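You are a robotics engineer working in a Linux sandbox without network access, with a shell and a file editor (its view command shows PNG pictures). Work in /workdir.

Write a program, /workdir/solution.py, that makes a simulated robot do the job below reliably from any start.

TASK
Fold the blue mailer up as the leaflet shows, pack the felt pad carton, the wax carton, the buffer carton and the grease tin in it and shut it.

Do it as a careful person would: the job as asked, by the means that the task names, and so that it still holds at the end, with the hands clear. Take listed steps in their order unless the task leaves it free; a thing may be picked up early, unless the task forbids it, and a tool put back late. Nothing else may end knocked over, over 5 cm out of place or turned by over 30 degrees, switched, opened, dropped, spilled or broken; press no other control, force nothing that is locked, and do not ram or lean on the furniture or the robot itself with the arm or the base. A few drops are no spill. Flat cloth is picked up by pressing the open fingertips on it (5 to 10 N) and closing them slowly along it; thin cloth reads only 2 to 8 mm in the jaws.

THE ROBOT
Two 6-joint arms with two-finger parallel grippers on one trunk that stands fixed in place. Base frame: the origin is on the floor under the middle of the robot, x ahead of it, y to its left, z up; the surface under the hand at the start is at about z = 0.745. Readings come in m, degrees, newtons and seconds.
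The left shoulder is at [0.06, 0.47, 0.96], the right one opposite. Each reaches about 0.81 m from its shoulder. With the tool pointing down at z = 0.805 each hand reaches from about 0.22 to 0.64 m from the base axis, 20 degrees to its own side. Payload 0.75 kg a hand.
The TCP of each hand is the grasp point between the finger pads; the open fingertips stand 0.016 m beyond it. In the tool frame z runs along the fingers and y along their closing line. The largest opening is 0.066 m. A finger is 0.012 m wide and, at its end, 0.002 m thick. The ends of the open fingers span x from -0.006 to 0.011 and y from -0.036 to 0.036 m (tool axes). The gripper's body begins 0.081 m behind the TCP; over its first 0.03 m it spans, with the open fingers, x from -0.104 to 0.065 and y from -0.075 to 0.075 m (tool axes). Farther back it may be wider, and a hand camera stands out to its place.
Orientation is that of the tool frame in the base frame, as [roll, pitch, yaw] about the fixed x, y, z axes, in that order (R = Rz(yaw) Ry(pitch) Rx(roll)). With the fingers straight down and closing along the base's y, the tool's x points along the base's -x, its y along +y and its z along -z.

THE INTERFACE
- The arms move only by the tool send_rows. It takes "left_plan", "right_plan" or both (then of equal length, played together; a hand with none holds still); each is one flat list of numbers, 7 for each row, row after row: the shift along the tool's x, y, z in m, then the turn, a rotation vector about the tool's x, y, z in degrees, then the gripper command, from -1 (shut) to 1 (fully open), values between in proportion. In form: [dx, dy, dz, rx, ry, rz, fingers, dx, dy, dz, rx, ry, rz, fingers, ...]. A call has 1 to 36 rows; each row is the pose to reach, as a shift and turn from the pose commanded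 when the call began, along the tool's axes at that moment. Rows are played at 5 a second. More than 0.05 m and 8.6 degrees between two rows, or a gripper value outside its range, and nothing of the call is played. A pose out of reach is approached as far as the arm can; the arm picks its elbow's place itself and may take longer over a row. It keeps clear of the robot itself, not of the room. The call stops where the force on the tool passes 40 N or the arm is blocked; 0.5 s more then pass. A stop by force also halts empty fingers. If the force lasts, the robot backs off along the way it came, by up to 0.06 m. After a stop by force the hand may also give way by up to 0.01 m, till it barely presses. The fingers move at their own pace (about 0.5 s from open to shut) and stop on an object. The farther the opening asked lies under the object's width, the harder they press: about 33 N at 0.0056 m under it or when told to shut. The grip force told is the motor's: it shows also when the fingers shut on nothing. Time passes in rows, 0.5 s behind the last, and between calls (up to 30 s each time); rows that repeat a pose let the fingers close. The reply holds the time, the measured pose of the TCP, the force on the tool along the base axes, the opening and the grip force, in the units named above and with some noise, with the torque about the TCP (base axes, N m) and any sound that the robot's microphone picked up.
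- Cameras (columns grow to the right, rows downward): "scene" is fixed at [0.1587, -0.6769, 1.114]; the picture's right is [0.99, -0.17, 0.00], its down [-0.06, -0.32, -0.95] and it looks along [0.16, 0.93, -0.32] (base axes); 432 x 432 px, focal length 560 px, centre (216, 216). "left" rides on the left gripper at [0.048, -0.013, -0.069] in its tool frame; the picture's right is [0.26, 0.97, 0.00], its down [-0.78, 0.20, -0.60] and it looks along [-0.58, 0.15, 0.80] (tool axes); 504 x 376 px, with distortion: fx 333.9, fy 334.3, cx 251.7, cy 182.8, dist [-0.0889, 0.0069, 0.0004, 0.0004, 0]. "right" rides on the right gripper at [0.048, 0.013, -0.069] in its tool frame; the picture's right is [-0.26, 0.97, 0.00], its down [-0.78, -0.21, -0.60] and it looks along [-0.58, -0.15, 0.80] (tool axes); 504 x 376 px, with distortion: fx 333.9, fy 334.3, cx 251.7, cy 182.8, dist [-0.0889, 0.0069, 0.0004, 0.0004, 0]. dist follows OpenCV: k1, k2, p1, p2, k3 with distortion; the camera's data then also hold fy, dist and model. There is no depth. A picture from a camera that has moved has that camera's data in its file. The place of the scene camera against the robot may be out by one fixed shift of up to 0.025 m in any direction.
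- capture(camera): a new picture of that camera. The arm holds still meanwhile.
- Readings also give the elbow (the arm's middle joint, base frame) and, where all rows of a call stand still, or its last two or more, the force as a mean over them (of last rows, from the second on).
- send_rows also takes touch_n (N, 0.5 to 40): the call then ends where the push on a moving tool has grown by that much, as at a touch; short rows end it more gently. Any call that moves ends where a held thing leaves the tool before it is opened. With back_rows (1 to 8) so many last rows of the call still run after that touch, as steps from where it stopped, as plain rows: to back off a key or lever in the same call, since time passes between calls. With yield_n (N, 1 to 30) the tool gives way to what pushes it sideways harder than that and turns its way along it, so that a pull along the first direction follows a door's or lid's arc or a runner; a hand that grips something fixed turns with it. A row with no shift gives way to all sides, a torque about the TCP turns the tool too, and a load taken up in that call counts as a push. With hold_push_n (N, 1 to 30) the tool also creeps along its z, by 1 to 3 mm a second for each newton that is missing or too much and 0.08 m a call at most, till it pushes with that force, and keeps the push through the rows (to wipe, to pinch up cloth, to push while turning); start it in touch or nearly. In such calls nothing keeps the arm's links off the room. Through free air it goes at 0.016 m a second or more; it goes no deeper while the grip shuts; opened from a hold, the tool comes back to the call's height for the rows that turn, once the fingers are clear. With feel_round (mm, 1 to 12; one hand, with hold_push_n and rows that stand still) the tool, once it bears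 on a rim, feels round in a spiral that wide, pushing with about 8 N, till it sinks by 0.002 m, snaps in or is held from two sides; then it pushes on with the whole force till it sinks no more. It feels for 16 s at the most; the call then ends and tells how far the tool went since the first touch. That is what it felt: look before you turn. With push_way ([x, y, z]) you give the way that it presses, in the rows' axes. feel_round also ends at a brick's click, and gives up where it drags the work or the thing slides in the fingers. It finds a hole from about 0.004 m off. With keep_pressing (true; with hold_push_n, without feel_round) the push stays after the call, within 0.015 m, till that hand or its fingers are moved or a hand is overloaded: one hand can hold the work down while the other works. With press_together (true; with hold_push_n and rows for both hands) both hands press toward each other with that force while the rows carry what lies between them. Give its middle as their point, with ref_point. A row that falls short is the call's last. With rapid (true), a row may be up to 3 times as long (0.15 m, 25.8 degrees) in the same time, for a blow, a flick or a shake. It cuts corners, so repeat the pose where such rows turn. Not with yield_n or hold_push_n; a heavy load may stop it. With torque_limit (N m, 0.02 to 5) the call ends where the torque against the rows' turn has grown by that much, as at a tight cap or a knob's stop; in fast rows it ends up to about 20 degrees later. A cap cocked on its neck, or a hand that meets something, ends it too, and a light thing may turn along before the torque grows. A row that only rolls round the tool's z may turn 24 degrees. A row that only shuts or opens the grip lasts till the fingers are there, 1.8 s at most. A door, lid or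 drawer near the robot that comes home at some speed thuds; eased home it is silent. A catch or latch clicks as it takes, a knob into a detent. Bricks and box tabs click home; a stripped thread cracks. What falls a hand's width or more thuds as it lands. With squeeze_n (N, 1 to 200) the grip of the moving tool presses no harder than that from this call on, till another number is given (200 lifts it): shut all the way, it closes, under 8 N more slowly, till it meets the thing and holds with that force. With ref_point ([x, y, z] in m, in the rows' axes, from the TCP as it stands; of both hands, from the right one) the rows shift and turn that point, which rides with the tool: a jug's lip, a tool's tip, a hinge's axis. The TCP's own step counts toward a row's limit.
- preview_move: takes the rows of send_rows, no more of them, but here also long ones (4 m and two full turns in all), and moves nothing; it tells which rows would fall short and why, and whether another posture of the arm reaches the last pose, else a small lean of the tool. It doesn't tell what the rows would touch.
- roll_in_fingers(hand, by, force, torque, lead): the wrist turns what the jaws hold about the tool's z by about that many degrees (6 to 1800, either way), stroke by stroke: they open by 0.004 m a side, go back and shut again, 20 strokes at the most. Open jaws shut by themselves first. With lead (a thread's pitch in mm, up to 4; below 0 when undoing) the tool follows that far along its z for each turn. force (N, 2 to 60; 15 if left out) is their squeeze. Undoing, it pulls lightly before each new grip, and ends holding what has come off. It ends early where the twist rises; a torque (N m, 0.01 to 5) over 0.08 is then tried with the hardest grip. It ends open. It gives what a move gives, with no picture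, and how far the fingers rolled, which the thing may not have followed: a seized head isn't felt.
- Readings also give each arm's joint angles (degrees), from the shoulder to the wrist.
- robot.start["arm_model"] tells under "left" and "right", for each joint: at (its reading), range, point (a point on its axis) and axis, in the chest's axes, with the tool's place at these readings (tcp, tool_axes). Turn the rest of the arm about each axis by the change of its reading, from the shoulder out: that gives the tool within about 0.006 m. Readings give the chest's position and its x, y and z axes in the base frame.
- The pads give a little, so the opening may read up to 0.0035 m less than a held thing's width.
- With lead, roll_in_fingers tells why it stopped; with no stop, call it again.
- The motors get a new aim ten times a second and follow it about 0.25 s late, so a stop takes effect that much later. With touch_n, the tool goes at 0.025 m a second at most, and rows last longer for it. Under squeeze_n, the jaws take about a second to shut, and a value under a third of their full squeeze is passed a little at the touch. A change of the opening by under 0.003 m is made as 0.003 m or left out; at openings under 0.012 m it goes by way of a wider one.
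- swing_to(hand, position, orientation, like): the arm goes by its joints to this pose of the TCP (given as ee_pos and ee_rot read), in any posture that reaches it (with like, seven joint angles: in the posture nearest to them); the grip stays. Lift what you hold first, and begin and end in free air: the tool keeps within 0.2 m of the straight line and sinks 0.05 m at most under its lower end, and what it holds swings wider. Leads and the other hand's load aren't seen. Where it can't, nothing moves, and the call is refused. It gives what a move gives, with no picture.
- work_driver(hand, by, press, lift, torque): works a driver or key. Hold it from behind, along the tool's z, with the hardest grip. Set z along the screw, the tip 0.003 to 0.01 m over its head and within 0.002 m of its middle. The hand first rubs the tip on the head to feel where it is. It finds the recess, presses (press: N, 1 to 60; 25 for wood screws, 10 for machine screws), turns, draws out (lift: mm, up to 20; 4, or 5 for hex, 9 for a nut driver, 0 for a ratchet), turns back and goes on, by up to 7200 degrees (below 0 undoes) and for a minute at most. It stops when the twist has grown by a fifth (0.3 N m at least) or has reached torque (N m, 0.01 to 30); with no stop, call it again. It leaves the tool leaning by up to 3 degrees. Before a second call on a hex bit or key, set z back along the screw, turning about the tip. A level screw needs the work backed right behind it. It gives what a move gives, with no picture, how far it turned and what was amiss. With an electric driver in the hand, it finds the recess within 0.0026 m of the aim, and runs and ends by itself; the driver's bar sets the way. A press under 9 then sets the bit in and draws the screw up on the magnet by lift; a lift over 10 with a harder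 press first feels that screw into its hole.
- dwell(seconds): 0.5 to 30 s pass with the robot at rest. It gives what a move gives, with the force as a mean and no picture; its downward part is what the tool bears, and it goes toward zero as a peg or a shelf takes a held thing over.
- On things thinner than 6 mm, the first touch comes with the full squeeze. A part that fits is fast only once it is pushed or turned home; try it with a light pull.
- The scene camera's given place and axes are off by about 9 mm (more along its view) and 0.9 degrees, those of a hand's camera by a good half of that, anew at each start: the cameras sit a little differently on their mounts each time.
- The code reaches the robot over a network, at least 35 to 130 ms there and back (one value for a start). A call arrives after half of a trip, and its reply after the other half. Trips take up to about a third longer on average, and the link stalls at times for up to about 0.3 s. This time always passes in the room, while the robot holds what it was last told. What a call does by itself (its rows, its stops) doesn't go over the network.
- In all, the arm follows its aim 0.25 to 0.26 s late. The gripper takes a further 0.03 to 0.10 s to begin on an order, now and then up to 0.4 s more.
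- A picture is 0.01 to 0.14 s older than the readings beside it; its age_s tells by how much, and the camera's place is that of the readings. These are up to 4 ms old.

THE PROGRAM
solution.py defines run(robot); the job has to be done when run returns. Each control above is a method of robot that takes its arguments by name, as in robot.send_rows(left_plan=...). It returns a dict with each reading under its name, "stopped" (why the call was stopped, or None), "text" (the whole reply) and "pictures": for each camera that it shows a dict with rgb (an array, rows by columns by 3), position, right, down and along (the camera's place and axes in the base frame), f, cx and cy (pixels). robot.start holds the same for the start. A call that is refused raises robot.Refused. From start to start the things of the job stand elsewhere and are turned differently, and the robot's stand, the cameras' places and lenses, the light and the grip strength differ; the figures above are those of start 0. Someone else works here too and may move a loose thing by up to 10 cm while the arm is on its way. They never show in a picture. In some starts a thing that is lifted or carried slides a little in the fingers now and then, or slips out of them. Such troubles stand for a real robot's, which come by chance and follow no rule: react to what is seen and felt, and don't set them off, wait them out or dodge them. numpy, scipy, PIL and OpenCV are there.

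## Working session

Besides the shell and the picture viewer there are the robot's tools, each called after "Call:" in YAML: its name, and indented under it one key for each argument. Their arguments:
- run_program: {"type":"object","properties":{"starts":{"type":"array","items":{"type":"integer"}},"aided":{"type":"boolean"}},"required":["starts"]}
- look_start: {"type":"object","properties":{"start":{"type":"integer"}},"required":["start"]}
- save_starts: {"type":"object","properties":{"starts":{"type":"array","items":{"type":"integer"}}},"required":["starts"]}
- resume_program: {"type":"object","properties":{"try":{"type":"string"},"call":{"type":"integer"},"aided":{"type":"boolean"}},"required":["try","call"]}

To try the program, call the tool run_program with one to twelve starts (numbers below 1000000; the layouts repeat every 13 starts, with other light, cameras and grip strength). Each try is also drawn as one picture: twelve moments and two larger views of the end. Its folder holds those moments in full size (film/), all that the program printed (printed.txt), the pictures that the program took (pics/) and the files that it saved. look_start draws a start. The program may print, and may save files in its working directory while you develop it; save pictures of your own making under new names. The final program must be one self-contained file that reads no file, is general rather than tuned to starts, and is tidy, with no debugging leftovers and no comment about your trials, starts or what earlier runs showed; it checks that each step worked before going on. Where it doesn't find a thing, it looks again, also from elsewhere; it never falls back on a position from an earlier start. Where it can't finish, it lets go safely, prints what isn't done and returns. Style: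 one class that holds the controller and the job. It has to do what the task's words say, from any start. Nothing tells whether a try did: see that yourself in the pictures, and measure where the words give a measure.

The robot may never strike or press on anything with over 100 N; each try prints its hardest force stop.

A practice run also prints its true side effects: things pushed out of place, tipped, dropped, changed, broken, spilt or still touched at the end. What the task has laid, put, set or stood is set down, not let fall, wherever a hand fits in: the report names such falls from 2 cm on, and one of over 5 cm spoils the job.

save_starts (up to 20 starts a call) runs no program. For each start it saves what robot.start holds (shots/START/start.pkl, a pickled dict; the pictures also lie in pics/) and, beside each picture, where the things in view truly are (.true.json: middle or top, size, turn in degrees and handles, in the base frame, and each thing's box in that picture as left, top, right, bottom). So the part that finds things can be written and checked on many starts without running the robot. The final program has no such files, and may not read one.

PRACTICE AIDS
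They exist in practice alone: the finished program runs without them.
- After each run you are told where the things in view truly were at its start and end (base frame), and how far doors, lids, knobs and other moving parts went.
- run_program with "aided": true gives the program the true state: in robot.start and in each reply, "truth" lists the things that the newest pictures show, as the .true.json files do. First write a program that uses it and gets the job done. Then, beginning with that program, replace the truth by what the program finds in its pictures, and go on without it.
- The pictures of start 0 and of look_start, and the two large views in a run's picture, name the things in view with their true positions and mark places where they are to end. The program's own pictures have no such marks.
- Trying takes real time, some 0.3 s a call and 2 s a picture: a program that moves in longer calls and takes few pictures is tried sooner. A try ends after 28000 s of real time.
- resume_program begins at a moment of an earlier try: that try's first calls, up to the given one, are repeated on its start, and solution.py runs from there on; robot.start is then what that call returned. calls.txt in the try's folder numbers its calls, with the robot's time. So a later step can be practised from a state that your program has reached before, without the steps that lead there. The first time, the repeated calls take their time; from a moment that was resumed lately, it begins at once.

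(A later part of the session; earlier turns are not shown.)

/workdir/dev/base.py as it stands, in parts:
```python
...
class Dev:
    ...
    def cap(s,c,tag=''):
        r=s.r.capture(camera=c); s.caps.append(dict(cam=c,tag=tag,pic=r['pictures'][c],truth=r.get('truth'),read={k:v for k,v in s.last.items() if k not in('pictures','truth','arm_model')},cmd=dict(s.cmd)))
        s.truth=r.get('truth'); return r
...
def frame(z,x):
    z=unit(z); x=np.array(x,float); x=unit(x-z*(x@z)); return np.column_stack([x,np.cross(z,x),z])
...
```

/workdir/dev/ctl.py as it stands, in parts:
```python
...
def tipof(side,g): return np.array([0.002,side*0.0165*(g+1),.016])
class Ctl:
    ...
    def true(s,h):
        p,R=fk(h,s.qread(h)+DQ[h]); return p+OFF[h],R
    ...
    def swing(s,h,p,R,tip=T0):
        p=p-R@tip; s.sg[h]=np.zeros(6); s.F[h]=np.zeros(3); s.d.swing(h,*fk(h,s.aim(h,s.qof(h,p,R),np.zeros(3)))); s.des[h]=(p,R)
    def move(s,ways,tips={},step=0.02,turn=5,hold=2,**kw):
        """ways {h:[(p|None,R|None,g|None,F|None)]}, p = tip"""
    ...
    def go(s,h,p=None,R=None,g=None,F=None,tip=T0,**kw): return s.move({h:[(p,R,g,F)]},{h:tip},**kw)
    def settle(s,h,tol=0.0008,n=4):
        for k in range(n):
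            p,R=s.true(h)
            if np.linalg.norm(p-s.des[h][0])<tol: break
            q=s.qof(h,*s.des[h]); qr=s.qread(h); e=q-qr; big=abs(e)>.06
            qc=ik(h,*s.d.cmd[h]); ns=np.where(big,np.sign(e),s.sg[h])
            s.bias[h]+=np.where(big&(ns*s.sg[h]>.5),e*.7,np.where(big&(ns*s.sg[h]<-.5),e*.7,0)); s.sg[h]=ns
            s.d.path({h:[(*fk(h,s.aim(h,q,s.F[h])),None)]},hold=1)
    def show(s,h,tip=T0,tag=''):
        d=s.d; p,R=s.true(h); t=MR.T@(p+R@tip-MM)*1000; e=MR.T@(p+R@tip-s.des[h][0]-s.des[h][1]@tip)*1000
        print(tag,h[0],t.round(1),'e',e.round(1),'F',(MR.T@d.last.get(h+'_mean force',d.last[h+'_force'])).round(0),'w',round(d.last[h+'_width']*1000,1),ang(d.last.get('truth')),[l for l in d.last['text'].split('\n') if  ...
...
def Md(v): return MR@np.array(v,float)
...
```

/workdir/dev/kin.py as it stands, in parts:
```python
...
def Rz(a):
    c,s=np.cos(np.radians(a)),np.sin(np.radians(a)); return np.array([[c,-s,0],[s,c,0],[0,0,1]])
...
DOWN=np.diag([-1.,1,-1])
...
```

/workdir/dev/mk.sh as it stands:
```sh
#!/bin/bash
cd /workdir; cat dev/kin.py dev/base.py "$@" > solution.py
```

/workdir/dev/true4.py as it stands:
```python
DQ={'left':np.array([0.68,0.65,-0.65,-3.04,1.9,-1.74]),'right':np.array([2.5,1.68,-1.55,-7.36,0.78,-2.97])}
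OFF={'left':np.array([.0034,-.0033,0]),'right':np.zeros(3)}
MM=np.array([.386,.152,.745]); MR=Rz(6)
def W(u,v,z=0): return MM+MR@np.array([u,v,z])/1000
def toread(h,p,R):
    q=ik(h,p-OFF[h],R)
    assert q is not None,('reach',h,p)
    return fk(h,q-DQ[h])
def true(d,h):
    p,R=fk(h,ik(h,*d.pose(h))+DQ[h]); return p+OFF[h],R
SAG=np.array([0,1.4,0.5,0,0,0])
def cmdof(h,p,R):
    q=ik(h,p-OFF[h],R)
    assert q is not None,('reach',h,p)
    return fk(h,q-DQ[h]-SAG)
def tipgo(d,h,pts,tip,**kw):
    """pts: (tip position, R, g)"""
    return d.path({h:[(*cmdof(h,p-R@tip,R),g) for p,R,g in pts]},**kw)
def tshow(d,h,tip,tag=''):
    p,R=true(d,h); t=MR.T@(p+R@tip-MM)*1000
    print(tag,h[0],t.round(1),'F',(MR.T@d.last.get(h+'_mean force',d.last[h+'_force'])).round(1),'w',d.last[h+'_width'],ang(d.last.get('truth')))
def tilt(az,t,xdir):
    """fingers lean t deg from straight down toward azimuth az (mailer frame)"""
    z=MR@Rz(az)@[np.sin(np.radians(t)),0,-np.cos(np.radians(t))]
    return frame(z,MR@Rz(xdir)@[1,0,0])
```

```bash
cd /workdir; cat >> dev/ctl.py <<'E'
CEN={'back wall':(94.1,0),'front wall':(-93.9,0),'lid':(186.5,0),'tuck flap':(275.5,0)}
for sd,sg in (('left',1),('right',-1)):
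    for k,v in {'back ear':(92.6,127.6),'front ear':(-92.6,127.6),'lid wing':(187,116.3),'outer wall':(0,135.9),'wall top':(0,171.7),'inner wall':(0,207.1)}.items(): CEN[sd+' '+k]=(v[0],sg*v[1])
def resync(d):
    global MM,MR
    T={t['name']:t for t in (d.last.get('truth') or [])}; A=[];B=[]
    for k,t in T.items():
        if k=='blue mailer': A.append((0,0)); B.append(t['centre'][:2])
        elif k[12:] in CEN and t['centre'][2]<.7485: A.append(CEN[k[12:]]); B.append(t['centre'][:2])
    if len(A)<2: print('no resync'); return
    A=np.array(A)/1000; B=np.array(B); a=A-A.mean(0); b=B-B.mean(0)
    MR=Rz(np.degrees(np.arctan2((a[:,0]*b[:,1]-a[:,1]*b[:,0]).sum(),(a*b).sum()))); MM=np.array([*(B.mean(0)-MR[:2,:2]@A.mean(0)),.745])
def crack(c,h,e,inw,r,xdir,t=10,sq=3,angs=(10,25),off=5,gap=50,press=4):
    """e edge point (u,v), inw azimuth toward hinge, r radius"""
    d=c.d; R=tilt(inw,t,xdir); n=Rz(inw)[:2,0]; sB=np.sign(-R[2,1]); g=gap/33-1; T=tipof(sB,g); e=np.array(e,float); a=e-n*off
    c.move({h:[(W(*a,70),R,g),(W(*a,8),R,g)]},{h:T}); c.settle(h)
    c.go(h,W(*a,0),F=[0,0,-press],tip=T,step=.002); c.show(h,T,'down')
    c.go(h,g=-1,tip=T,hold=5,squeeze_n=sq); T=tipof(sB,d.last[h+'_width']/.033-1); c.show(h,T,'shut %g'%d.last[h+'_finger_force'])
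    a0=0
    for A in angs:
        c.move({h:[(W(*(e+n*(1+r*(1-np.cos(np.radians(x))))),r*np.sin(np.radians(x))),R,-1,[0,0,0]) for x in np.linspace(a0,A,4)[1:]]},{h:T},step=.003,hold=1); a0=A
        c.show(h,tipof(sB,d.last[h+'_width']/.033-1),A)
    c.go(h,g=1,hold=3,squeeze_n=200)
    return sB
E
cat > dev/e10.py <<'E'
def exp(d):
    np.set_printoptions(suppress=True)
    c=Ctl(d)
    h='left'; c.swing('right',np.array([.25,-.3,.95]),DOWN); c.swing(h,W(60,0,100),tilt(0,0,180)); d.cap('scene')
    c.go(h,W(60,0,10),g=1); c.go(h,W(60,0,3),F=[0,0,-12],step=.003); c.go(h,W(110,0,3),step=.008); c.go(h,W(110,0,100),F=[0,0,0]); resync(d)
    c.swing('left',W(-60,200,200),DOWN); d.cap('scene'); d.cap('left')
    Rr=tilt(75,42,-105); Rr=frame(Rr[:,2],[0,0,1.])
    c.swing('right',W(35,-60,120),Rr)
    c.go('right',W(35,-60,20),g=1); c.go('right',W(35,-60,3),F=[0,0,-12],step=.004); c.show('right'); resync(d)
    up=lambda: c.go(h,c.des[h][0]+[0,0,.07],tip=np.zeros(3))
    crack(c,h,(-88,157.3),-90,57,180,t=8,sq=3); up(); resync(d)
    crack(c,h,(88,157.3),-90,57,180,t=20,sq=3); up(); resync(d)
    crack(c,h,(200,147.8),-90,56,180,t=8,sq=7); up(); resync(d)
    crack(c,h,(0,239.2),-90,68,180,t=8,sq=2,angs=(10,25,45)); up(); resync(d)
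    c.swing(h,W(-130,40,120),tilt(0,8,90))
    crack(c,h,(-126.5,40),0,65,90,t=8,sq=4,angs=(10,25,45)); up(); c.show(h)
E
dev/mk.sh dev/true4.py dev/ctl.py dev/e10.py; python3 dev/dry.py 4 | tail -3
```

```text
dry ok
```

Call:
run_program:
  starts: [4]
  aided: true

```text
start 4: the program ran to its end; ended at 138 s after 66 calls; force stops 0; side effects: spares box is still touched; spares box back is still touched; picture: runs/015_start4/film.png
truly, at the start (base frame, m): blue mailer middle [0.386, 0.152, 0.746], turned -84.0 degrees; felt pad carton middle [0.424, -0.345, 0.763], turned -169.0 degrees; blue mailer inside top [0.389, 0.152, 0.748], turned -84.0 degrees; wax carton middle [0.411, -0.278, 0.763], turned -169.0 degrees; buffer carton middle [0.398, -0.213, 0.763], turned -169.0 degrees; grease tin middle [0.343, -0.153, 0.763], turned -169.0 degrees; blue mailer front wall middle [0.292, 0.143, 0.746], turned to 0.0 degrees (shut 90.0, open 0.0); blue mailer right front ear middle [0.306, 0.016, 0.746], turned to -0.0 degrees (shut 90.0, open 0.0); blue mailer right outer wall middle [0.399, 0.017, 0.746], turned to 0.0 degrees (shut 90.0, open 0.0); blue mailer right wall top middle [0.402, -0.019, 0.746], turned to 0.0 degrees (shut 90.0, open 0.0); blue mailer back wall middle [0.479, 0.161, 0.746], turned to -0.0 degrees (shut 90.0, open 0.0); spares board middle [0.405, -0.249, 0.749], turned -169.0 degrees; blue mailer right back ear middle [0.49, 0.034, 0.746], turned to 0.0 degrees (shut 90.0, open 0.0); blue mailer left front ear middle [0.281, 0.27, 0.746], turned to -0.0 degrees (shut 90.0, open 0.0); blue mailer right inner wall middle [0.406, -0.054, 0.746], turned to 0.0 degrees (shut 90.0, open 0.0); blue mailer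 left outer wall middle [0.372, 0.287, 0.746], turned to 0.0 degrees (shut 90.0, open 0.0)
truly, at the end (base frame, m): blue mailer middle [0.427, 0.148, 0.746], turned -86.0 degrees; felt pad carton middle [0.424, -0.345, 0.763], turned -169.0 degrees; blue mailer inside top [0.431, 0.149, 0.748], turned -86.0 degrees; wax carton middle [0.411, -0.278, 0.763], turned -169.0 degrees; buffer carton middle [0.398, -0.213, 0.763], turned -169.0 degrees; grease tin middle [0.343, -0.153, 0.763], turned -169.0 degrees; blue mailer right outer wall middle [0.436, 0.013, 0.747], turned to 0.0 degrees (shut 90.0, open 0.0); blue mailer right back ear middle [0.528, 0.028, 0.747], turned to 0.0 degrees (shut 90.0, open 0.0); blue mailer back wall middle [0.52, 0.155, 0.746], turned to -0.0 degrees (shut 90.0, open 0.0); blue mailer right wall top middle [0.438, -0.023, 0.747], turned to -0.0 degrees (shut 90.0, open 0.0); blue mailer front wall middle [0.333, 0.142, 0.747], turned to 1.2 degrees (shut 90.0, open 0.0); blue mailer right inner wall middle [0.44, -0.058, 0.747], turned to -0.0 degrees (shut 90.0, open 0.0); blue mailer right front ear middle [0.343, 0.015, 0.747], turned to 0.0 degrees (shut 90.0, open 0.0); blue mailer left front ear middle [0.325, 0.269, 0.747], turned to 0.0 degrees (shut 90.0, open 0.0); blue mailer right lid wing middle [0.621, 0.045, 0.747], turned to 0.0 degrees (shut 90.0, open 0.0); blue mailer lid middle [0.613, 0.161, 0.746], turned to 0.0 degrees (shut 90.0, open 0.0)
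truly, parts that move: blue mailer front wall turns from 90 (shut) to 0 (open) degrees: 0 at the start, 0 to 1.2 on the way, 1.2 at the end; blue mailer right front ear turns from 90 (shut) to 0 (open) degrees: -0 at the start, -0 to -0 on the way, 0 at the end; blue mailer right outer wall turns from 90 (shut) to 0 (open) degrees: 0 at the start, 0 to 0 on the way, 0 at the end; blue mailer right wall top turns from 90 (shut) to 0 (open) degrees: 0 at the start, 0 to 0 on the way, -0 at the end; blue mailer back wall turns from 90 (shut) to 0 (open) degrees: -0 at the start, -0 to -0 on the way, -0 at the end; blue mailer right back ear turns from 90 (shut) to 0 (open) degrees: 0 at the start, 0 to 0 on the way, 0 at the end; blue mailer left front ear turns from 90 (shut) to 0 (open) degrees: -0 at the start, -0 to -0 on the way, 0 at the end; blue mailer right inner wall turns from 90 (shut) to 0 (open) degrees: 0 at the start, 0 to 0 on the way, -0 at the end
2.  -2.9 -1.3] F [-7. -7. 17.] w 66.0  M[0.422, 0.147, 0.746] -85 t0 
down l [-90.4 164.1  -0.5] e [-2.4  1.8 -0.5] F [-1.  0.  9.] w 49.9  M[0.422, 0.147, 0.746] -85 t0 
shut 4.3 l [-90.3 162.   -0.6] e [-2.3  9.9 -2. ] F [-1.  4. 11.] w 29.4  M[0.423, 0.148, 0.746] -85 t0 
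10 l [-90.8 143.9  11.3] e [-2.8  2.9 -0.6] F [-0. -1. -6.] w 0.2  M[0.423, 0.148, 0.746] -85 t0 
25 l [-88.3 137.3  26.3] e [-0.3  0.8  0.2] F [-0.  1. -6.] w 0.2  M[0.423, 0.148, 0.746] -85 t0 
down l [ 86.4 163.   -1. ] e [-1.6  0.7 -1. ] F [-2.  1.  9.] w 51.3  M[0.423, 0.148, 0.746] -85 t0 
shut 1.9 l [ 89.5 155.8   0.3] e [ 1.5 16.  -7.9] F [1. 3. 3.] w 2.2  M[0.424, 0.148, 0.746] -85 t0 
10 l [ 88.4 156.5   7.9] e [ 0.4  2.1 -2.4] F [ 7. -1. -6.] w 0.0  M[0.424, 0.148, 0.746] -85 t0 
25 l [ 87.5 150.2  21.6] e [-0.5  0.2 -2.9] F [ 1.  0. -4.] w 0.0  M[0.424, 0.148, 0.746] -85 t0 
down l [198.5 152.3  -2.3] e [-1.5 -0.5 -2.3] F [ 2. -0.  4.] w 49.7  M[0.424, 0.148, 0.746] -85 t0 
shut 5.9 l [200.2 146.8  -2.4] e [ 0.2  9.5 -4.6] F [-1.  3.  5.] w 18.7  M[0.425, 0.148, 0.746] -86 t0 
10 l [199.2 139.9   6.1] e [-0.8  3.2 -4.9] F [ 4. -1. -5.] w 0.0  M[0.425, 0.148, 0.746] -86 t0 lLw=1.2 
25 l [198.6 131.   21.2] e [-1.4 -1.3 -3.8] F [-0.  0. -5.] w 0.0  M[0.425, 0.148, 0.746] -86 t0 lLw=1.1 
down l [  0.4 243.6  -1.4] e [ 0.4 -0.6 -1.4] F [-6.  2.  5.] w 49.7  M[0.425, 0.148, 0.746] -86 t0 
shut 1.2 l [  1.1 237.3  -1.2] e [ 1.1  3.  -2.6] F [-3.  4.  4.] w 30.2  M[0.426, 0.148, 0.746] -86 t0 
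10 l [  1.2 236.7  10.8] e [ 1.2  5.3 -1.8] F [ 4.  2. -5.] w 18.4  M[0.426, 0.148, 0.746] -86 t0 liw=1.8 lwt=2.1 low=2.9 
25 l [  1.5 233.5  28.5] e [ 1.5  7.5 -1. ] F [-1.  5. -6.] w 18.4  M[0.426, 0.148, 0.746] -86 t0 liw=6.4 lwt=6.8 low=5.9 
45 l [  1.8 221.2  47.9] e [ 1.8  8.7 -1. ] F [-2.  6. -3.] w 18.5  M[0.426, 0.148, 0.746] -86 t0 liw=15.1 lwt=23.2 low=3 
down l [-133.6   41.5   -0.3] e [-2.1  1.5 -0.3] F [ 0. -1.  6.] w 49.8  M[0.426, 0.148, 0.746] -86 t0 
shut 2.8 l [-124.4   42.6   -0.5] e [-8.5  2.6 -2.7] F [-4. -0.  8.] w 18.4  M[0.426, 0.148, 0.746] -86 t0 
10 l [-117.6   42.4   10.9] e [-2.2  2.4 -1.6] F [-2.  2. -6.] w 0.0  M[0.427, 0.148, 0.746] -86 t0 fw=1.2 
25 l [-112.    40.1   29.2] e [-1.7  0.1  0.5] F [-1.  0. -5.] w 0.0  M[0.427, 0.148, 0.746] -86 t0 fw=1.2 
45 l [-99.4  39.2  46.9] e [-2.1 -0.8 -0.4] F [-1.  0. -5.] w 0.0  M[0.427, 0.148, 0.746] -86 t0 fw=1.2 
 l [-98.5  40.4 115.8] e [-1.1  0.4 -1.4] F [-1. -0. -5.] w 65.6  M[0.427, 0.148, 0.746] -86 t0 fw=1.2
```

```bash
cd /workdir; cut -c1-150 runs/015_start4/printed.txt | head -12
```

```text
 r [ 33.  -62.9   1.7] e [-2.  -2.9 -1.3] F [-7. -7. 17.] w 66.0  M[0.422, 0.147, 0.746] -85 t0 
down l [-90.4 164.1  -0.5] e [-2.4  1.8 -0.5] F [-1.  0.  9.] w 49.9  M[0.422, 0.147, 0.746] -85 t0 
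shut 4.3 l [-90.3 162.   -0.6] e [-2.3  9.9 -2. ] F [-1.  4. 11.] w 29.4  M[0.423, 0.148, 0.746] -85 t0 
10 l [-90.8 143.9  11.3] e [-2.8  2.9 -0.6] F [-0. -1. -6.] w 0.2  M[0.423, 0.148, 0.746] -85 t0 
25 l [-88.3 137.3  26.3] e [-0.3  0.8  0.2] F [-0.  1. -6.] w 0.2  M[0.423, 0.148, 0.746] -85 t0 
down l [ 86.4 163.   -1. ] e [-1.6  0.7 -1. ] F [-2.  1.  9.] w 51.3  M[0.423, 0.148, 0.746] -85 t0 
shut 1.9 l [ 89.5 155.8   0.3] e [ 1.5 16.  -7.9] F [1. 3. 3.] w 2.2  M[0.424, 0.148, 0.746] -85 t0 
10 l [ 88.4 156.5   7.9] e [ 0.4  2.1 -2.4] F [ 7. -1. -6.] w 0.0  M[0.424, 0.148, 0.746] -85 t0 
25 l [ 87.5 150.2  21.6] e [-0.5  0.2 -2.9] F [ 1.  0. -4.] w 0.0  M[0.424, 0.148, 0.746] -85 t0 
down l [198.5 152.3  -2.3] e [-1.5 -0.5 -2.3] F [ 2. -0.  4.] w 49.7  M[0.424, 0.148, 0.746] -85 t0 
shut 5.9 l [200.2 146.8  -2.4] e [ 0.2  9.5 -4.6] F [-1.  3.  5.] w 18.7  M[0.425, 0.148, 0.746] -86 t0 
10 l [199.2 139.9   6.1] e [-0.8  3.2 -4.9] F [ 4. -1. -5.] w 0.0  M[0.425, 0.148, 0.746] -86 t0 lLw=1.2 
```

```bash
cd /workdir; cat >> dev/ctl.py <<'E'
def tipm(c,h,T): p,R=c.true(h); return MR.T@(p+R@T-MM)*1000
def crack(c,h,e,inw,r,xdir,t=10,deep=10,angs=(10,25),off=5,gap=66,dz=0):
    d=c.d; R=tilt(inw,t,xdir); n=Rz(inw)[:2,0]; sB=np.sign(-R[2,1]); g=gap/33-1; T=tipof(sB,g); e=np.array(e,float); a=e-n*off
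    c.move({h:[(W(*a,70),R,g),(W(*a,8),R,g)]},{h:T})
    c.go(h,W(*a,-2),F=[0,0,-3],tip=T,step=.003); c.show(h,T,'down'); z=tipm(c,h,T)[2]+dz
    c.move({h:[(W(*a,z),R,g,[0,0,0]),(W(*(e+n*deep),z),)]},{h:T},step=.003,hold=1); c.show(h,T,'in')
    a0=0
    for A in angs:
        c.move({h:[(W(*(e+n*(r-(r-deep)*np.cos(np.radians(x)))),z+(r-deep)*np.sin(np.radians(x))),) for x in np.linspace(a0,A,4)[1:]]},{h:T},step=.003,hold=0); a0=A
        c.show(h,T,A)
    c.go(h,W(*(e-n*10),z+r*np.sin(np.radians(A))+15),tip=T,hold=0); c.show(h,T,'off')
    return T
E
python3 - <<'E'
s=open('/workdir/dev/e10.py').read()
s=s[:s.index("    crack(c,h,(-88")]+"""    crack(c,h,(-88,157.3),-90,57,180,t=10,deep=8); up(); resync(d)
    crack(c,h,(88,157.3),-90,57,180,t=20,deep=12); up(); resync(d)
    crack(c,h,(200,147.8),-90,56,180,t=10,deep=16); up(); resync(d)
    c.swing(h,W(-130,40,120),tilt(0,8,90)); V=40
    T=crack(c,h,(-126.5,V),0,65,90,t=15,deep=12,angs=(10,25,45))
    Rt=lambda t: tilt(0,t,90)
    def arc(a,r): return W(-61.5-r*np.cos(np.radians(a)),V,1.5+r*np.sin(np.radians(a)))
    c.move({h:[(W(-135,V,8),),(arc(8,55),Rt(35))]},{h:T})
    tl=lambda a: Rt(np.interp(a,[10,60,110],[35,35,0]))
    for A in (90,120,150,165,175):
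        a0=10 if A<100 else 40
        c.move({h:[(arc(a,55),tl(a)) for a in list(range(a0,A,10))+[A]]},{h:T},step=.01); c.show(h,T,A)
        c.move({h:[(arc(a,55),tl(a)) for a in range(A-5,24,-10)]},{h:T},step=.01); c.show(h,T,'back')
    d.cap('scene')
"""
open('/workdir/dev/e10.py','w').write(s)
E
dev/mk.sh dev/true4.py dev/ctl.py dev/e10.py; python3 dev/dry.py 4 | tail -3; cat > dev/p.sh <<'E'
#!/bin/bash
# print head of the newest run's printed.txt (the part the tool cuts off)
f=$(ls -d /workdir/runs/* | tail -1)/printed.txt; head -c $(( $(stat -c %s $f) > 1900 ? $(stat -c %s $f) - 1900 : 0 )) $f | cut -c1-170
E
chmod +x dev/p.sh
```

```text
dry ok
```

Call:
run_program:
  starts: [4]
  aided: true

```text
start 4: the program ran to its end; ended at 119 s after 54 calls; force stops 0; side effects: spares box is still touched; spares box back is still touched; picture: runs/016_start4/film.png
truly, at the start (base frame, m): blue mailer middle [0.386, 0.152, 0.746], turned -84.0 degrees; felt pad carton middle [0.424, -0.345, 0.763], turned -169.0 degrees; blue mailer inside top [0.389, 0.152, 0.748], turned -84.0 degrees; wax carton middle [0.411, -0.278, 0.763], turned -169.0 degrees; buffer carton middle [0.398, -0.213, 0.763], turned -169.0 degrees; grease tin middle [0.343, -0.153, 0.763], turned -169.0 degrees; blue mailer front wall middle [0.292, 0.143, 0.746], turned to 0.0 degrees (shut 90.0, open 0.0); blue mailer right front ear middle [0.306, 0.016, 0.746], turned to -0.0 degrees (shut 90.0, open 0.0); blue mailer right outer wall middle [0.399, 0.017, 0.746], turned to 0.0 degrees (shut 90.0, open 0.0); blue mailer right wall top middle [0.402, -0.019, 0.746], turned to 0.0 degrees (shut 90.0, open 0.0); blue mailer back wall middle [0.479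, 0.161, 0.746], turned to -0.0 degrees (shut 90.0, open 0.0); spares board middle [0.405, -0.249, 0.749], turned -169.0 degrees; blue mailer right back ear middle [0.49, 0.034, 0.746], turned to 0.0 degrees (shut 90.0, open 0.0); blue mailer left front ear middle [0.281, 0.27, 0.746], turned to -0.0 degrees (shut 90.0, open 0.0); blue mailer right inner wall middle [0.406, -0.054, 0.746], turned to 0.0 degrees (shut 90.0, open 0.0); blue mailer left outer wall middle [0.372, 0.287, 0.746], turned to 0.0 degrees (shut 90.0, open 0.0)
truly, at the end (base frame, m): blue mailer middle [0.429, 0.149, 0.746], turned -87.0 degrees; felt pad carton middle [0.424, -0.345, 0.763], turned -169.0 degrees; blue mailer inside top [0.433, 0.149, 0.748], turned -87.0 degrees; wax carton middle [0.411, -0.278, 0.763], turned -169.0 degrees; buffer carton middle [0.398, -0.213, 0.763], turned -169.0 degrees; grease tin middle [0.343, -0.153, 0.763], turned -169.0 degrees; blue mailer front wall middle [0.335, 0.145, 0.747], turned to 0.4 degrees (shut 90.0, open 0.0); blue mailer right outer wall middle [0.436, 0.013, 0.747], turned to 0.0 degrees (shut 90.0, open 0.0); blue mailer right back ear middle [0.528, 0.026, 0.747], turned to 0.0 degrees (shut 90.0, open 0.0); blue mailer back wall middle [0.523, 0.154, 0.746], turned to -0.0 degrees (shut 90.0, open 0.0); blue mailer right wall top middle [0.437, -0.023, 0.747], turned to -0.0 degrees (shut 90.0, open 0.0); blue mailer left front ear middle [0.33, 0.272, 0.748], turned to 3.1 degrees (shut 90.0, open 0.0); blue mailer right inner wall middle [0.439, -0.058, 0.747], turned to -0.0 degrees (shut 90.0, open 0.0); blue mailer right front ear middle [0.343, 0.017, 0.747], turned to 0.0 degrees (shut 90.0, open 0.0); blue mailer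 left outer wall middle [0.423, 0.285, 0.746], turned to -0.0 degrees (shut 90.0, open 0.0); blue mailer right lid wing middle [0.622, 0.042, 0.747], turned to 0.0 degrees (shut 90.0, open 0.0)
truly, parts that move: blue mailer front wall turns from 90 (shut) to 0 (open) degrees: 0 at the start, 0 to 3.9 on the way, 0.4 at the end; blue mailer right front ear turns from 90 (shut) to 0 (open) degrees: -0 at the start, -0 to -0 on the way, 0 at the end; blue mailer right outer wall turns from 90 (shut) to 0 (open) degrees: 0 at the start, 0 to 0 on the way, 0 at the end; blue mailer right wall top turns from 90 (shut) to 0 (open) degrees: 0 at the start, 0 to 0 on the way, -0 at the end; blue mailer back wall turns from 90 (shut) to 0 (open) degrees: -0 at the start, -0 to -0 on the way, -0 at the end; blue mailer right back ear turns from 90 (shut) to 0 (open) degrees: 0 at the start, 0 to 0 on the way, 0 at the end; blue mailer left front ear turns from 90 (shut) to 0 (open) degrees: -0 at the start, -0 to 16.9 on the way, 3.1 at the end; blue mailer right inner wall turns from 90 (shut) to 0 (open) degrees: 0 at the start, 0 to 0 on the way, -0 at the end
.0  M[0.424, 0.148, 0.746] -85 t0 lbe=2.7 
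25 l [ 90.3 155.2  12.6] e [ 2.3 14.1 -5.1] F [-1.  5. -5.] w 66.0  M[0.424, 0.148, 0.746] -85 t0 lbe=13.5 
off l [ 87.  170.5  35. ] e [-1.   3.2 -2.8] F [ 9. -3. -4.] w 66.0  M[0.424, 0.148, 0.746] -85 t0 
down l [198.7 152.8  -2.3] e [-1.3 -0.  -0.3] F [ 3. -1.  7.] w 66.0  M[0.424, 0.148, 0.746] -85 t0 
in l [204.7 146.3  -1.7] e [ 4.7 14.5  0.6] F [-17.  10.   3.] w 66.0  M[0.425, 0.149, 0.746] -86 t0 
10 l [206.4 145.2   1.3] e [ 6.4 14.1 -3.4] F [13. -0. -5.] w 66.0  M[0.426, 0.149, 0.746] -86 t0 lLw=2.7 
25 l [197.2 128.1   8.8] e [-2.8  0.1 -5.8] F [ 3. -2. -4.] w 66.0  M[0.426, 0.149, 0.746] -86 t0 lLw=1 
off l [198.4 161.   32.2] e [-1.6  3.2 -4.2] F [17. -6. -4.] w 66.0  M[0.426, 0.149, 0.746] -86 t0 lLw=1 
down l [-132.2   41.4    0. ] e [-0.7  1.4  2. ] F [-2.  2. 13.] w 65.9  M[0.426, 0.149, 0.746] -86 t0 lfe=3 
in l [-126.9   40.5   -0.1] e [-12.4   0.5  -0.1] F [-13.   8.  14.] w 66.0  M[0.426, 0.149, 0.746] -86 t0 lfe=3 
10 l [-122.7   40.8    4.9] e [-9.   0.8 -4.3] F [-4. -1. -8.] w 66.0  M[0.428, 0.149, 0.746] -87 t0 fw=3.9 lfe=3 
25 l [-111.5   41.    20.8] e [-2.   1.  -1.6] F [-2.  1. -6.] w 66.0  M[0.429, 0.149, 0.746] -87 t0 lfe=3 
45 l [-101.1   40.1   35.6] e [-2.1  0.1 -1.9] F [-2.  1. -6.] w 66.0  M[0.429, 0.149, 0.746] -87 t0 lfe=3 
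off l [-138.2   40.4   59.8] e [-1.7  0.4 -1.1] F [ 4. -6. -4.] w 66.0  M[0.429, 0.149, 0.746] -87 t0 lfe=3 
90 l [-62.2  40.4  55.9] e [-0.7  0.4 -0.6] F [-6.  6.  1.] w 66.0  M[0.429, 0.149, 0.746] -87 t0 lfe=3 
back l [-111.9   40.5   24. ] e [-0.6  0.5 -0.7] F [ 1. -1.  4.] w 66.0  M[0.429, 0.149, 0.746] -87 t0 lfe=3.1 
120 l [-34.2  40.4  48.7] e [-0.2  0.4 -0.4] F [-8.  6.  2.] w 66.0  M[0.429, 0.149, 0.746] -87 t0 lfe=3.1 
back l [-111.3   40.5   25.2] e [0.  0.5 0.5] F [ 1. -1.  4.] w 66.0  M[0.429, 0.149, 0.746] -87 t0 lfe=3.1 
150 l [-14.1  39.   30. ] e [-0.3 -1.   1. ] F [-8.  6.  2.] w 66.0  M[0.429, 0.149, 0.746] -87 t0 
back l [-112.    40.1   24.5] e [-0.7  0.1 -0.2] F [ 1. -1.  3.] w 66.0  M[0.429, 0.149, 0.746] -87 t0 lfe=3.1 
165 l [-9.3 39.1 15.8] e [-0.9 -0.9  0. ] F [-8.  6.  2.] w 66.0  M[0.429, 0.149, 0.746] -87 t0 
back l [-109.6   40.5   28.5] e [-0.5  0.5 -0.5] F [ 1. -1.  3.] w 66.0  M[0.429, 0.149, 0.746] -87 t0 lfe=3.1 
175 l [-7.9 38.5  6.8] e [-1.2 -1.5  0.5] F [-8.  6.  3.] w 66.0  M[0.429, 0.149, 0.746] -87 t0 
back l [-109.5   40.8   27.3] e [-0.4  0.8 -1.7] F [ 1. -2.  3.] w 66.0  M[0.429, 0.149, 0.746] -87 t0 lfe=3.1
```

```bash
/workdir/dev/p.sh
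```

```text
 r [ 32.8 -63.1   1.7] e [-2.2 -3.1 -1.3] F [-7. -7. 17.] w 66.0  M[0.423, 0.147, 0.746] -85 t0 
down l [-89.7 164.4  -0.7] e [-1.7  2.1  1.3] F [-1.  2. 16.] w 65.6  M[0.423, 0.147, 0.746] -85 t0 
in l [-88.3 159.1  -0.5] e [-0.3  9.8  0.2] F [-8. 13. 12.] w 66.0  M[0.423, 0.148, 0.746] -85 t0 
10 l [-88.6 155.6   5. ] e [-0.6  7.  -2.9] F [ 1.  5. -6.] w 66.0  M[0.423, 0.148, 0.746] -85 t0 lfe=4.8 
25 l [-88.4 153.7  16.9] e [-0.4  9.  -3.1] F [-0.  7. -8.] w 66.0  M[0.423, 0.148, 0.746] -85 t0 lfe=16.9 
off l [-88.  167.3  37. ] e [-0.  -0.  -1.4] F [ 5. -5. -3.] w 66.0  M[0.423, 0.148, 0.746] -85 t0 lfe=3 
down l [ 86.7 163.4  -1.3] e [-1.3  1.1  0.7] F [-1.  1. 10.] w 65.8  M[0.423, 0.148, 0.746] -85 t0 
in l [ 89.4 156.8  -0.8] e [ 1.4 11.5  0.4] F [-13.  10.   6.] w 66.0  M[0.423, 0.148, 0.746] -85 t0 
10 l [ 90.3 156.8   1.9] e [ 2.3 12.2 -4.6] F [ 0.  5. -6.] w 66.0  M[0.424, 0.148, 0.746] -85 t0 lbe=2.7 
25 l [ 90.3 155.2  12.6] e [ 2.3 14.1 -5.1] F [-1.  5. -5.] w 66.0  M[0.424, 0.148, 0.746] -85 t0 lbe=13.5 
off l [ 87.  170.5  35. ] e [-1.   3.2 -2.8] F [ 9. -3. -4.] w 66.0  M[0.424, 0.148, 0.746] -85 t0 
down l [198.7 152.8  -2.3] e [-1.3 -0.  -0.3] F [ 3. -1.  7.] w 66.0  M[0.424, 0.148, 0.746] -85 t0 
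in l [204.7 146.3  -1.7] e [ 4.7 14.5  0.6] F [-17.  10.   3.] w 66.0  M[0.425, 0.149, 0.746] -86 t0 
10 l [206.4 145.2   1.3] e [ 6.4 14.1 -3.4] F [13. -0. -5.] w 66.0  M[0.426, 0.149, 0.746] -86 t0 lLw=2.7 
25 l [197.2 128.1   8.8] e [-2.8  0.1 -
```

```bash
cd /workdir; cat >> dev/ctl.py <<'E'
def now(d,name):
    for t in d.last.get('truth') or []:
        if t['name']=='blue mailer '+name: return t['now']
    return np.nan
E
python3 - <<'E'
s=open('/workdir/dev/e10.py').read()
s=s[:s.index("    crack(c,h,(-88")]+"""    c.swing(h,W(-130,0,120),tilt(0,8,90)); d.cap('scene'); d.cap('left')
    for t,N in ((10,2),(10,5),(10,9),(0,5),(25,2),(25,5),(25,9),(40,5)):
        resync(d); R=tilt(0,t,90); T=tipof(np.sign(-R[2,1]) or 1,1); V=-20
        if t==0: T=tipof(np.sign(-tilt(0,5,90)[2,1]),1)
        c.move({h:[(W(-131,V,20),R,1,[0,0,0]),(W(-131,V,6),)]},{h:T})
        c.go(h,W(-131,V,-1),F=[0,0,-2],tip=T,step=.003); z=tipm(c,h,T)[2]
        c.move({h:[(W(-131,V,z+.3),R,1,[0,0,0]),(W(-125,V,z+.3),R,1,Md([N,0,0]))]},{h:T},step=.003,hold=1); p=tipm(c,h,T); o=[]
        c.go(h,W(-125,V,z+7),tip=T,step=.004,hold=0)
        for k in range(4):
            q=tipm(c,h,T); a=now(d,'front wall'); o.append('%.1f,%.1f/%.1f'%(q[0],q[2]-z,65*np.sin(np.radians(a)))); c.go(h,tip=T,hold=0)
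        print(t,N,'z0 %.1f in'%z,p.round(1),*o,'F',(MR.T@d.last[h+'_force']).round(0))
        c.go(h,W(-138,V,z+8),F=[0,0,0],tip=T,hold=0)
"""
open('/workdir/dev/e11.py','w').write(s)
E
dev/mk.sh dev/true4.py dev/ctl.py dev/e11.py; python3 dev/dry.py 4 | tail -3
```

```text
dry ok
```

Call:
run_program:
  starts: [4]
  aided: true

```text
start 4: the program ran to its end; ended at 96 s after 88 calls; force stops 0; side effects: spares box is still touched; spares box back is still touched; picture: runs/017_start4/film.png
truly, at the start (base frame, m): blue mailer middle [0.386, 0.152, 0.746], turned -84.0 degrees; felt pad carton middle [0.424, -0.345, 0.763], turned -169.0 degrees; blue mailer inside top [0.389, 0.152, 0.748], turned -84.0 degrees; wax carton middle [0.411, -0.278, 0.763], turned -169.0 degrees; buffer carton middle [0.398, -0.213, 0.763], turned -169.0 degrees; grease tin middle [0.343, -0.153, 0.763], turned -169.0 degrees; blue mailer front wall middle [0.292, 0.143, 0.746], turned to 0.0 degrees (shut 90.0, open 0.0); blue mailer right front ear middle [0.306, 0.016, 0.746], turned to -0.0 degrees (shut 90.0, open 0.0); blue mailer right outer wall middle [0.399, 0.017, 0.746], turned to 0.0 degrees (shut 90.0, open 0.0); blue mailer right wall top middle [0.402, -0.019, 0.746], turned to 0.0 degrees (shut 90.0, open 0.0); blue mailer back wall middle [0.479, 0.161, 0.746], turned to -0.0 degrees (shut 90.0, open 0.0); spares board middle [0.405, -0.249, 0.749], turned -169.0 degrees; blue mailer right back ear middle [0.49, 0.034, 0.746], turned to 0.0 degrees (shut 90.0, open 0.0); blue mailer left front ear middle [0.281, 0.27, 0.746], turned to -0.0 degrees (shut 90.0, open 0.0); blue mailer right inner wall middle [0.406, -0.054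, 0.746], turned to 0.0 degrees (shut 90.0, open 0.0); blue mailer left outer wall middle [0.372, 0.287, 0.746], turned to 0.0 degrees (shut 90.0, open 0.0)
truly, at the end (base frame, m): blue mailer middle [0.432, 0.147, 0.746], turned -87.0 degrees; felt pad carton middle [0.424, -0.345, 0.763], turned -169.0 degrees; blue mailer inside top [0.436, 0.147, 0.748], turned -87.0 degrees; wax carton middle [0.411, -0.278, 0.763], turned -169.0 degrees; buffer carton middle [0.398, -0.213, 0.763], turned -169.0 degrees; grease tin middle [0.343, -0.153, 0.763], turned -169.0 degrees; blue mailer front wall middle [0.338, 0.141, 0.747], turned to 0.9 degrees (shut 90.0, open 0.0); blue mailer right outer wall middle [0.44, 0.011, 0.747], turned to 0.0 degrees (shut 90.0, open 0.0); blue mailer right back ear middle [0.532, 0.025, 0.747], turned to 0.0 degrees (shut 90.0, open 0.0); blue mailer back wall middle [0.526, 0.153, 0.746], turned to -0.0 degrees (shut 90.0, open 0.0); blue mailer right wall top middle [0.442, -0.025, 0.747], turned to -0.0 degrees (shut 90.0, open 0.0); blue mailer right front ear middle [0.347, 0.014, 0.747], turned to 0.0 degrees (shut 90.0, open 0.0); blue mailer right inner wall middle [0.444, -0.06, 0.747], turned to -0.0 degrees (shut 90.0, open 0.0); blue mailer left front ear middle [0.332, 0.269, 0.747], turned to 0.0 degrees (shut 90.0, open 0.0); blue mailer right lid wing middle [0.626, 0.042, 0.747], turned to 0.0 degrees (shut 90.0, open 0.0); blue mailer lid middle [0.618, 0.158, 0.746], turned to 0.0 degrees (shut 90.0, open 0.0)
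truly, parts that move: blue mailer front wall turns from 90 (shut) to 0 (open) degrees: 0 at the start, 0 to 4.1 on the way, 0.9 at the end; blue mailer right front ear turns from 90 (shut) to 0 (open) degrees: -0 at the start, -0 to -0 on the way, 0 at the end; blue mailer right outer wall turns from 90 (shut) to 0 (open) degrees: 0 at the start, 0 to 0 on the way, 0 at the end; blue mailer right wall top turns from 90 (shut) to 0 (open) degrees: 0 at the start, 0 to 0 on the way, -0 at the end; blue mailer back wall turns from 90 (shut) to 0 (open) degrees: -0 at the start, -0 to -0 on the way, -0 at the end; blue mailer right back ear turns from 90 (shut) to 0 (open) degrees: 0 at the start, 0 to 0 on the way, 0 at the end; blue mailer left front ear turns from 90 (shut) to 0 (open) degrees: -0 at the start, -0 to -0 on the way, 0 at the end; blue mailer right inner wall turns from 90 (shut) to 0 (open) degrees: 0 at the start, 0 to 0 on the way, -0 at the end
 r [ 33.4 -63.2   1.6] e [-1.6 -3.2 -1.4] F [-8. -8. 17.] w 66.0  M[0.422, 0.146, 0.746] -85 t0 
10 2 z0 -0.2 in [-125.2  -18.6    0.5] -124.8,3.3/2.4 -124.8,3.6/2.4 -124.8,4.2/2.4 -121.9,5.2/1.5 F [-0. -0. -5.]
10 5 z0 -0.3 in [-124.6  -18.9   -0. ] -124.3,3.6/3.9 -124.2,3.8/4.1 -124.1,4.0/4.3 -124.1,4.1/4.5 F [-4. -1. -6.]
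10 9 z0 -0.2 in [-120.4  -18.6    0.3] -119.9,3.2/2.8 -119.8,3.3/3.1 -119.6,3.5/3.2 -119.5,3.7/3.4 F [-5. -2. -6.]
0 5 z0 1.8 in [-113.6  -18.6    3. ] -113.9,6.7/0.0 -113.8,6.9/0.0 -113.6,7.0/0.0 -113.5,7.1/0.0 F [ 2. -2. -4.]
25 2 z0 0.3 in [-125.2  -18.4    0.6] -125.0,3.5/2.5 -122.2,4.8/1.4 -122.1,5.1/1.4 -122.0,5.3/1.4 F [-0.  0. -5.]
25 5 z0 0.6 in [-124.8  -19.6    1.2] -116.3,6.1/0.2 -115.7,6.7/0.2 -115.5,6.9/0.2 -115.3,7.1/0.2 F [-2.  1. -5.]
25 9 z0 0.4 in [-123.3  -19.4    1.8] -109.4,7.6/1.1 -108.0,8.1/1.1 -108.0,8.3/1.1 -107.9,8.5/1.1 F [-0. -0. -5.]
40 5 z0 1.1 in [-124.2  -18.2    1.8] -115.7,6.7/1.0 -115.6,6.9/1.0 -115.5,7.0/1.0 -115.5,7.2/1.0 F [-0. -1. -6.]
```

```bash
cd /workdir; cat >> dev/ctl.py <<'E'
def crack(c,h,e,inw,r,xdir,name,t=8,N=6,angs=(4,8,12,16,20,30,45),off=4.5):
    d=c.d; R=tilt(inw,t,xdir); n=Rz(inw)[:2,0]; T=tipof(np.sign(-R[2,1]),1); e=np.array(e,float); a=e-n*off
    c.move({h:[(W(*a,60),R,1,[0,0,0]),(W(*a,6),)]},{h:T})
    c.go(h,W(*a,-1),F=[0,0,-2],tip=T,step=.003); z=tipm(c,h,T)[2]
    c.move({h:[(W(*(e+n*1.5),z),R,1,Md([*(n*N),-1]))]},{h:T},step=.003,hold=2); p=tipm(c,h,T); o=[]
    for A in angs:
        c.go(h,W(*(e+n*(1.5+r*(1-np.cos(np.radians(A))))),z+r*np.sin(np.radians(A))),F=Md([*(n*N),1]),tip=T,step=.003,hold=0)
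        q=tipm(c,h,T); o.append('%.0f,%.1f/%.1f'%((q[:2]-e)@n,q[2]-z,r*np.sin(np.radians(now(d,name)))))
    c.go(h,W(*(e-n*10),z+r*np.sin(np.radians(A))+15),F=[0,0,0],tip=T,hold=0)
    print(name,t,N,'z0 %.1f in'%z,p.round(1),*o,'rest',now(d,name))
    return T
E
python3 - <<'E'
s=open('/workdir/dev/e10.py').read()
s=s.replace("F=[0,0,-12],step=.004)","F=[0,0,-20],step=.004)")
a=s.index("    crack(c,h,(-88"); b=s.index("    Rt=lambda")
s=s[:a]+"""    c.swing(h,W(-130,0,120),tilt(0,8,90)); d.cap('scene'); d.cap('left'); V=20
    T=crack(c,h,(-126.5,V),0,65,90,'front wall'); resync(d)
    if now(d,'front wall')<8: T=crack(c,h,(-126.5,V),0,65,90,'front wall',t=6,N=10); resync(d)
    if now(d,'front wall')<8: return
"""+s[b:]
s=s.replace("c.show(h,T,A)","o=now(d,'front wall')").replace("c.show(h,T,'back')","print(A,o,now(d,'front wall'))")
open('/workdir/dev/e11.py','w').write(s)
E
dev/mk.sh dev/true4.py dev/ctl.py dev/e11.py; python3 dev/dry.py 4 | tail -3
```

```text
dry ok
```

Call:
run_program:
  starts: [4]
  aided: true

```text
start 4: the program ran to its end; ended at 48 s after 38 calls; force stops 0; side effects: spares box is still touched; spares box back is still touched; picture: runs/018_start4/film.png
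truly, at the start (base frame, m): blue mailer middle [0.386, 0.152, 0.746], turned -84.0 degrees; felt pad carton middle [0.424, -0.345, 0.763], turned -169.0 degrees; blue mailer inside top [0.389, 0.152, 0.748], turned -84.0 degrees; wax carton middle [0.411, -0.278, 0.763], turned -169.0 degrees; buffer carton middle [0.398, -0.213, 0.763], turned -169.0 degrees; grease tin middle [0.343, -0.153, 0.763], turned -169.0 degrees; blue mailer front wall middle [0.292, 0.143, 0.746], turned to 0.0 degrees (shut 90.0, open 0.0); blue mailer right front ear middle [0.306, 0.016, 0.746], turned to -0.0 degrees (shut 90.0, open 0.0); blue mailer right outer wall middle [0.399, 0.017, 0.746], turned to 0.0 degrees (shut 90.0, open 0.0); blue mailer right wall top middle [0.402, -0.019, 0.746], turned to 0.0 degrees (shut 90.0, open 0.0); blue mailer back wall middle [0.479, 0.161, 0.746], turned to -0.0 degrees (shut 90.0, open 0.0); spares board middle [0.405, -0.249, 0.749], turned -169.0 degrees; blue mailer right back ear middle [0.49, 0.034, 0.746], turned to 0.0 degrees (shut 90.0, open 0.0); blue mailer left front ear middle [0.281, 0.27, 0.746], turned to -0.0 degrees (shut 90.0, open 0.0); blue mailer right inner wall middle [0.406, -0.054, 0.746], turned to 0.0 degrees (shut 90.0, open 0.0); blue mailer left outer wall middle [0.372, 0.287, 0.746], turned to 0.0 degrees (shut 90.0, open 0.0)
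truly, at the end (base frame, m): blue mailer middle [0.428, 0.147, 0.746], turned -87.0 degrees; felt pad carton middle [0.424, -0.345, 0.763], turned -169.0 degrees; blue mailer inside top [0.432, 0.147, 0.748], turned -87.0 degrees; wax carton middle [0.411, -0.278, 0.763], turned -169.0 degrees; buffer carton middle [0.398, -0.213, 0.763], turned -169.0 degrees; grease tin middle [0.343, -0.153, 0.763], turned -169.0 degrees; blue mailer right outer wall middle [0.436, 0.011, 0.747], turned to 0.0 degrees (shut 90.0, open 0.0); blue mailer front wall middle [0.335, 0.141, 0.749], turned to 3.6 degrees (shut 90.0, open 0.0); blue mailer right back ear middle [0.528, 0.025, 0.747], turned to 0.0 degrees (shut 90.0, open 0.0); blue mailer back wall middle [0.522, 0.153, 0.746], turned to -0.0 degrees (shut 90.0, open 0.0); blue mailer right wall top middle [0.439, -0.024, 0.747], turned to -0.0 degrees (shut 90.0, open 0.0); blue mailer left front ear middle [0.328, 0.269, 0.748], turned to 0.0 degrees (shut 90.0, open 0.0); blue mailer right inner wall middle [0.441, -0.06, 0.747], turned to -0.0 degrees (shut 90.0, open 0.0); blue mailer right front ear middle [0.343, 0.014, 0.748], turned to 0.0 degrees (shut 90.0, open 0.0); blue mailer right lid wing middle [0.622, 0.042, 0.747], turned to 0.0 degrees (shut 90.0, open 0.0); blue mailer lid middle [0.614, 0.158, 0.747], turned to 0.0 degrees (shut 90.0, open 0.0)
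truly, parts that move: blue mailer front wall turns from 90 (shut) to 0 (open) degrees: 0 at the start, 0 to 14 on the way, 3.6 at the end; blue mailer right front ear turns from 90 (shut) to 0 (open) degrees: -0 at the start, -0 to -0 on the way, 0 at the end; blue mailer right outer wall turns from 90 (shut) to 0 (open) degrees: 0 at the start, 0 to 0 on the way, 0 at the end; blue mailer right wall top turns from 90 (shut) to 0 (open) degrees: 0 at the start, 0 to 0 on the way, -0 at the end; blue mailer back wall turns from 90 (shut) to 0 (open) degrees: -0 at the start, -0 to -0 on the way, -0 at the end; blue mailer right back ear turns from 90 (shut) to 0 (open) degrees: 0 at the start, 0 to 0 on the way, 0 at the end; blue mailer left front ear turns from 90 (shut) to 0 (open) degrees: -0 at the start, -0 to -0 on the way, 0 at the end; blue mailer right inner wall turns from 90 (shut) to 0 (open) degrees: 0 at the start, 0 to 0 on the way, -0 at the end
 r [ 32.2 -63.4   1.4] e [-2.8 -3.4 -1.6] F [-4. -4. 23.] w 66.0  M[0.422, 0.147, 0.746] -85 t0 
front wall 8 6 z0 -0.4 in [-124.7   22.    -0.1] 2,1.8/1.5 2,4.7/4.3 2,8.2/7.8 3,12.6/12.2 18,22.4/0.0 22,32.8/0.0 32,46.0/0.0 rest 0.0
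front wall 6 10 z0 -0.3 in [-123.1   21.5    0.1] 5,0.9/0.5 6,3.9/3.6 6,8.0/7.6 7,12.1/11.4 8,16.3/15.7 32,35.0/4.1 42,48.3/4.1 rest 3.6
```

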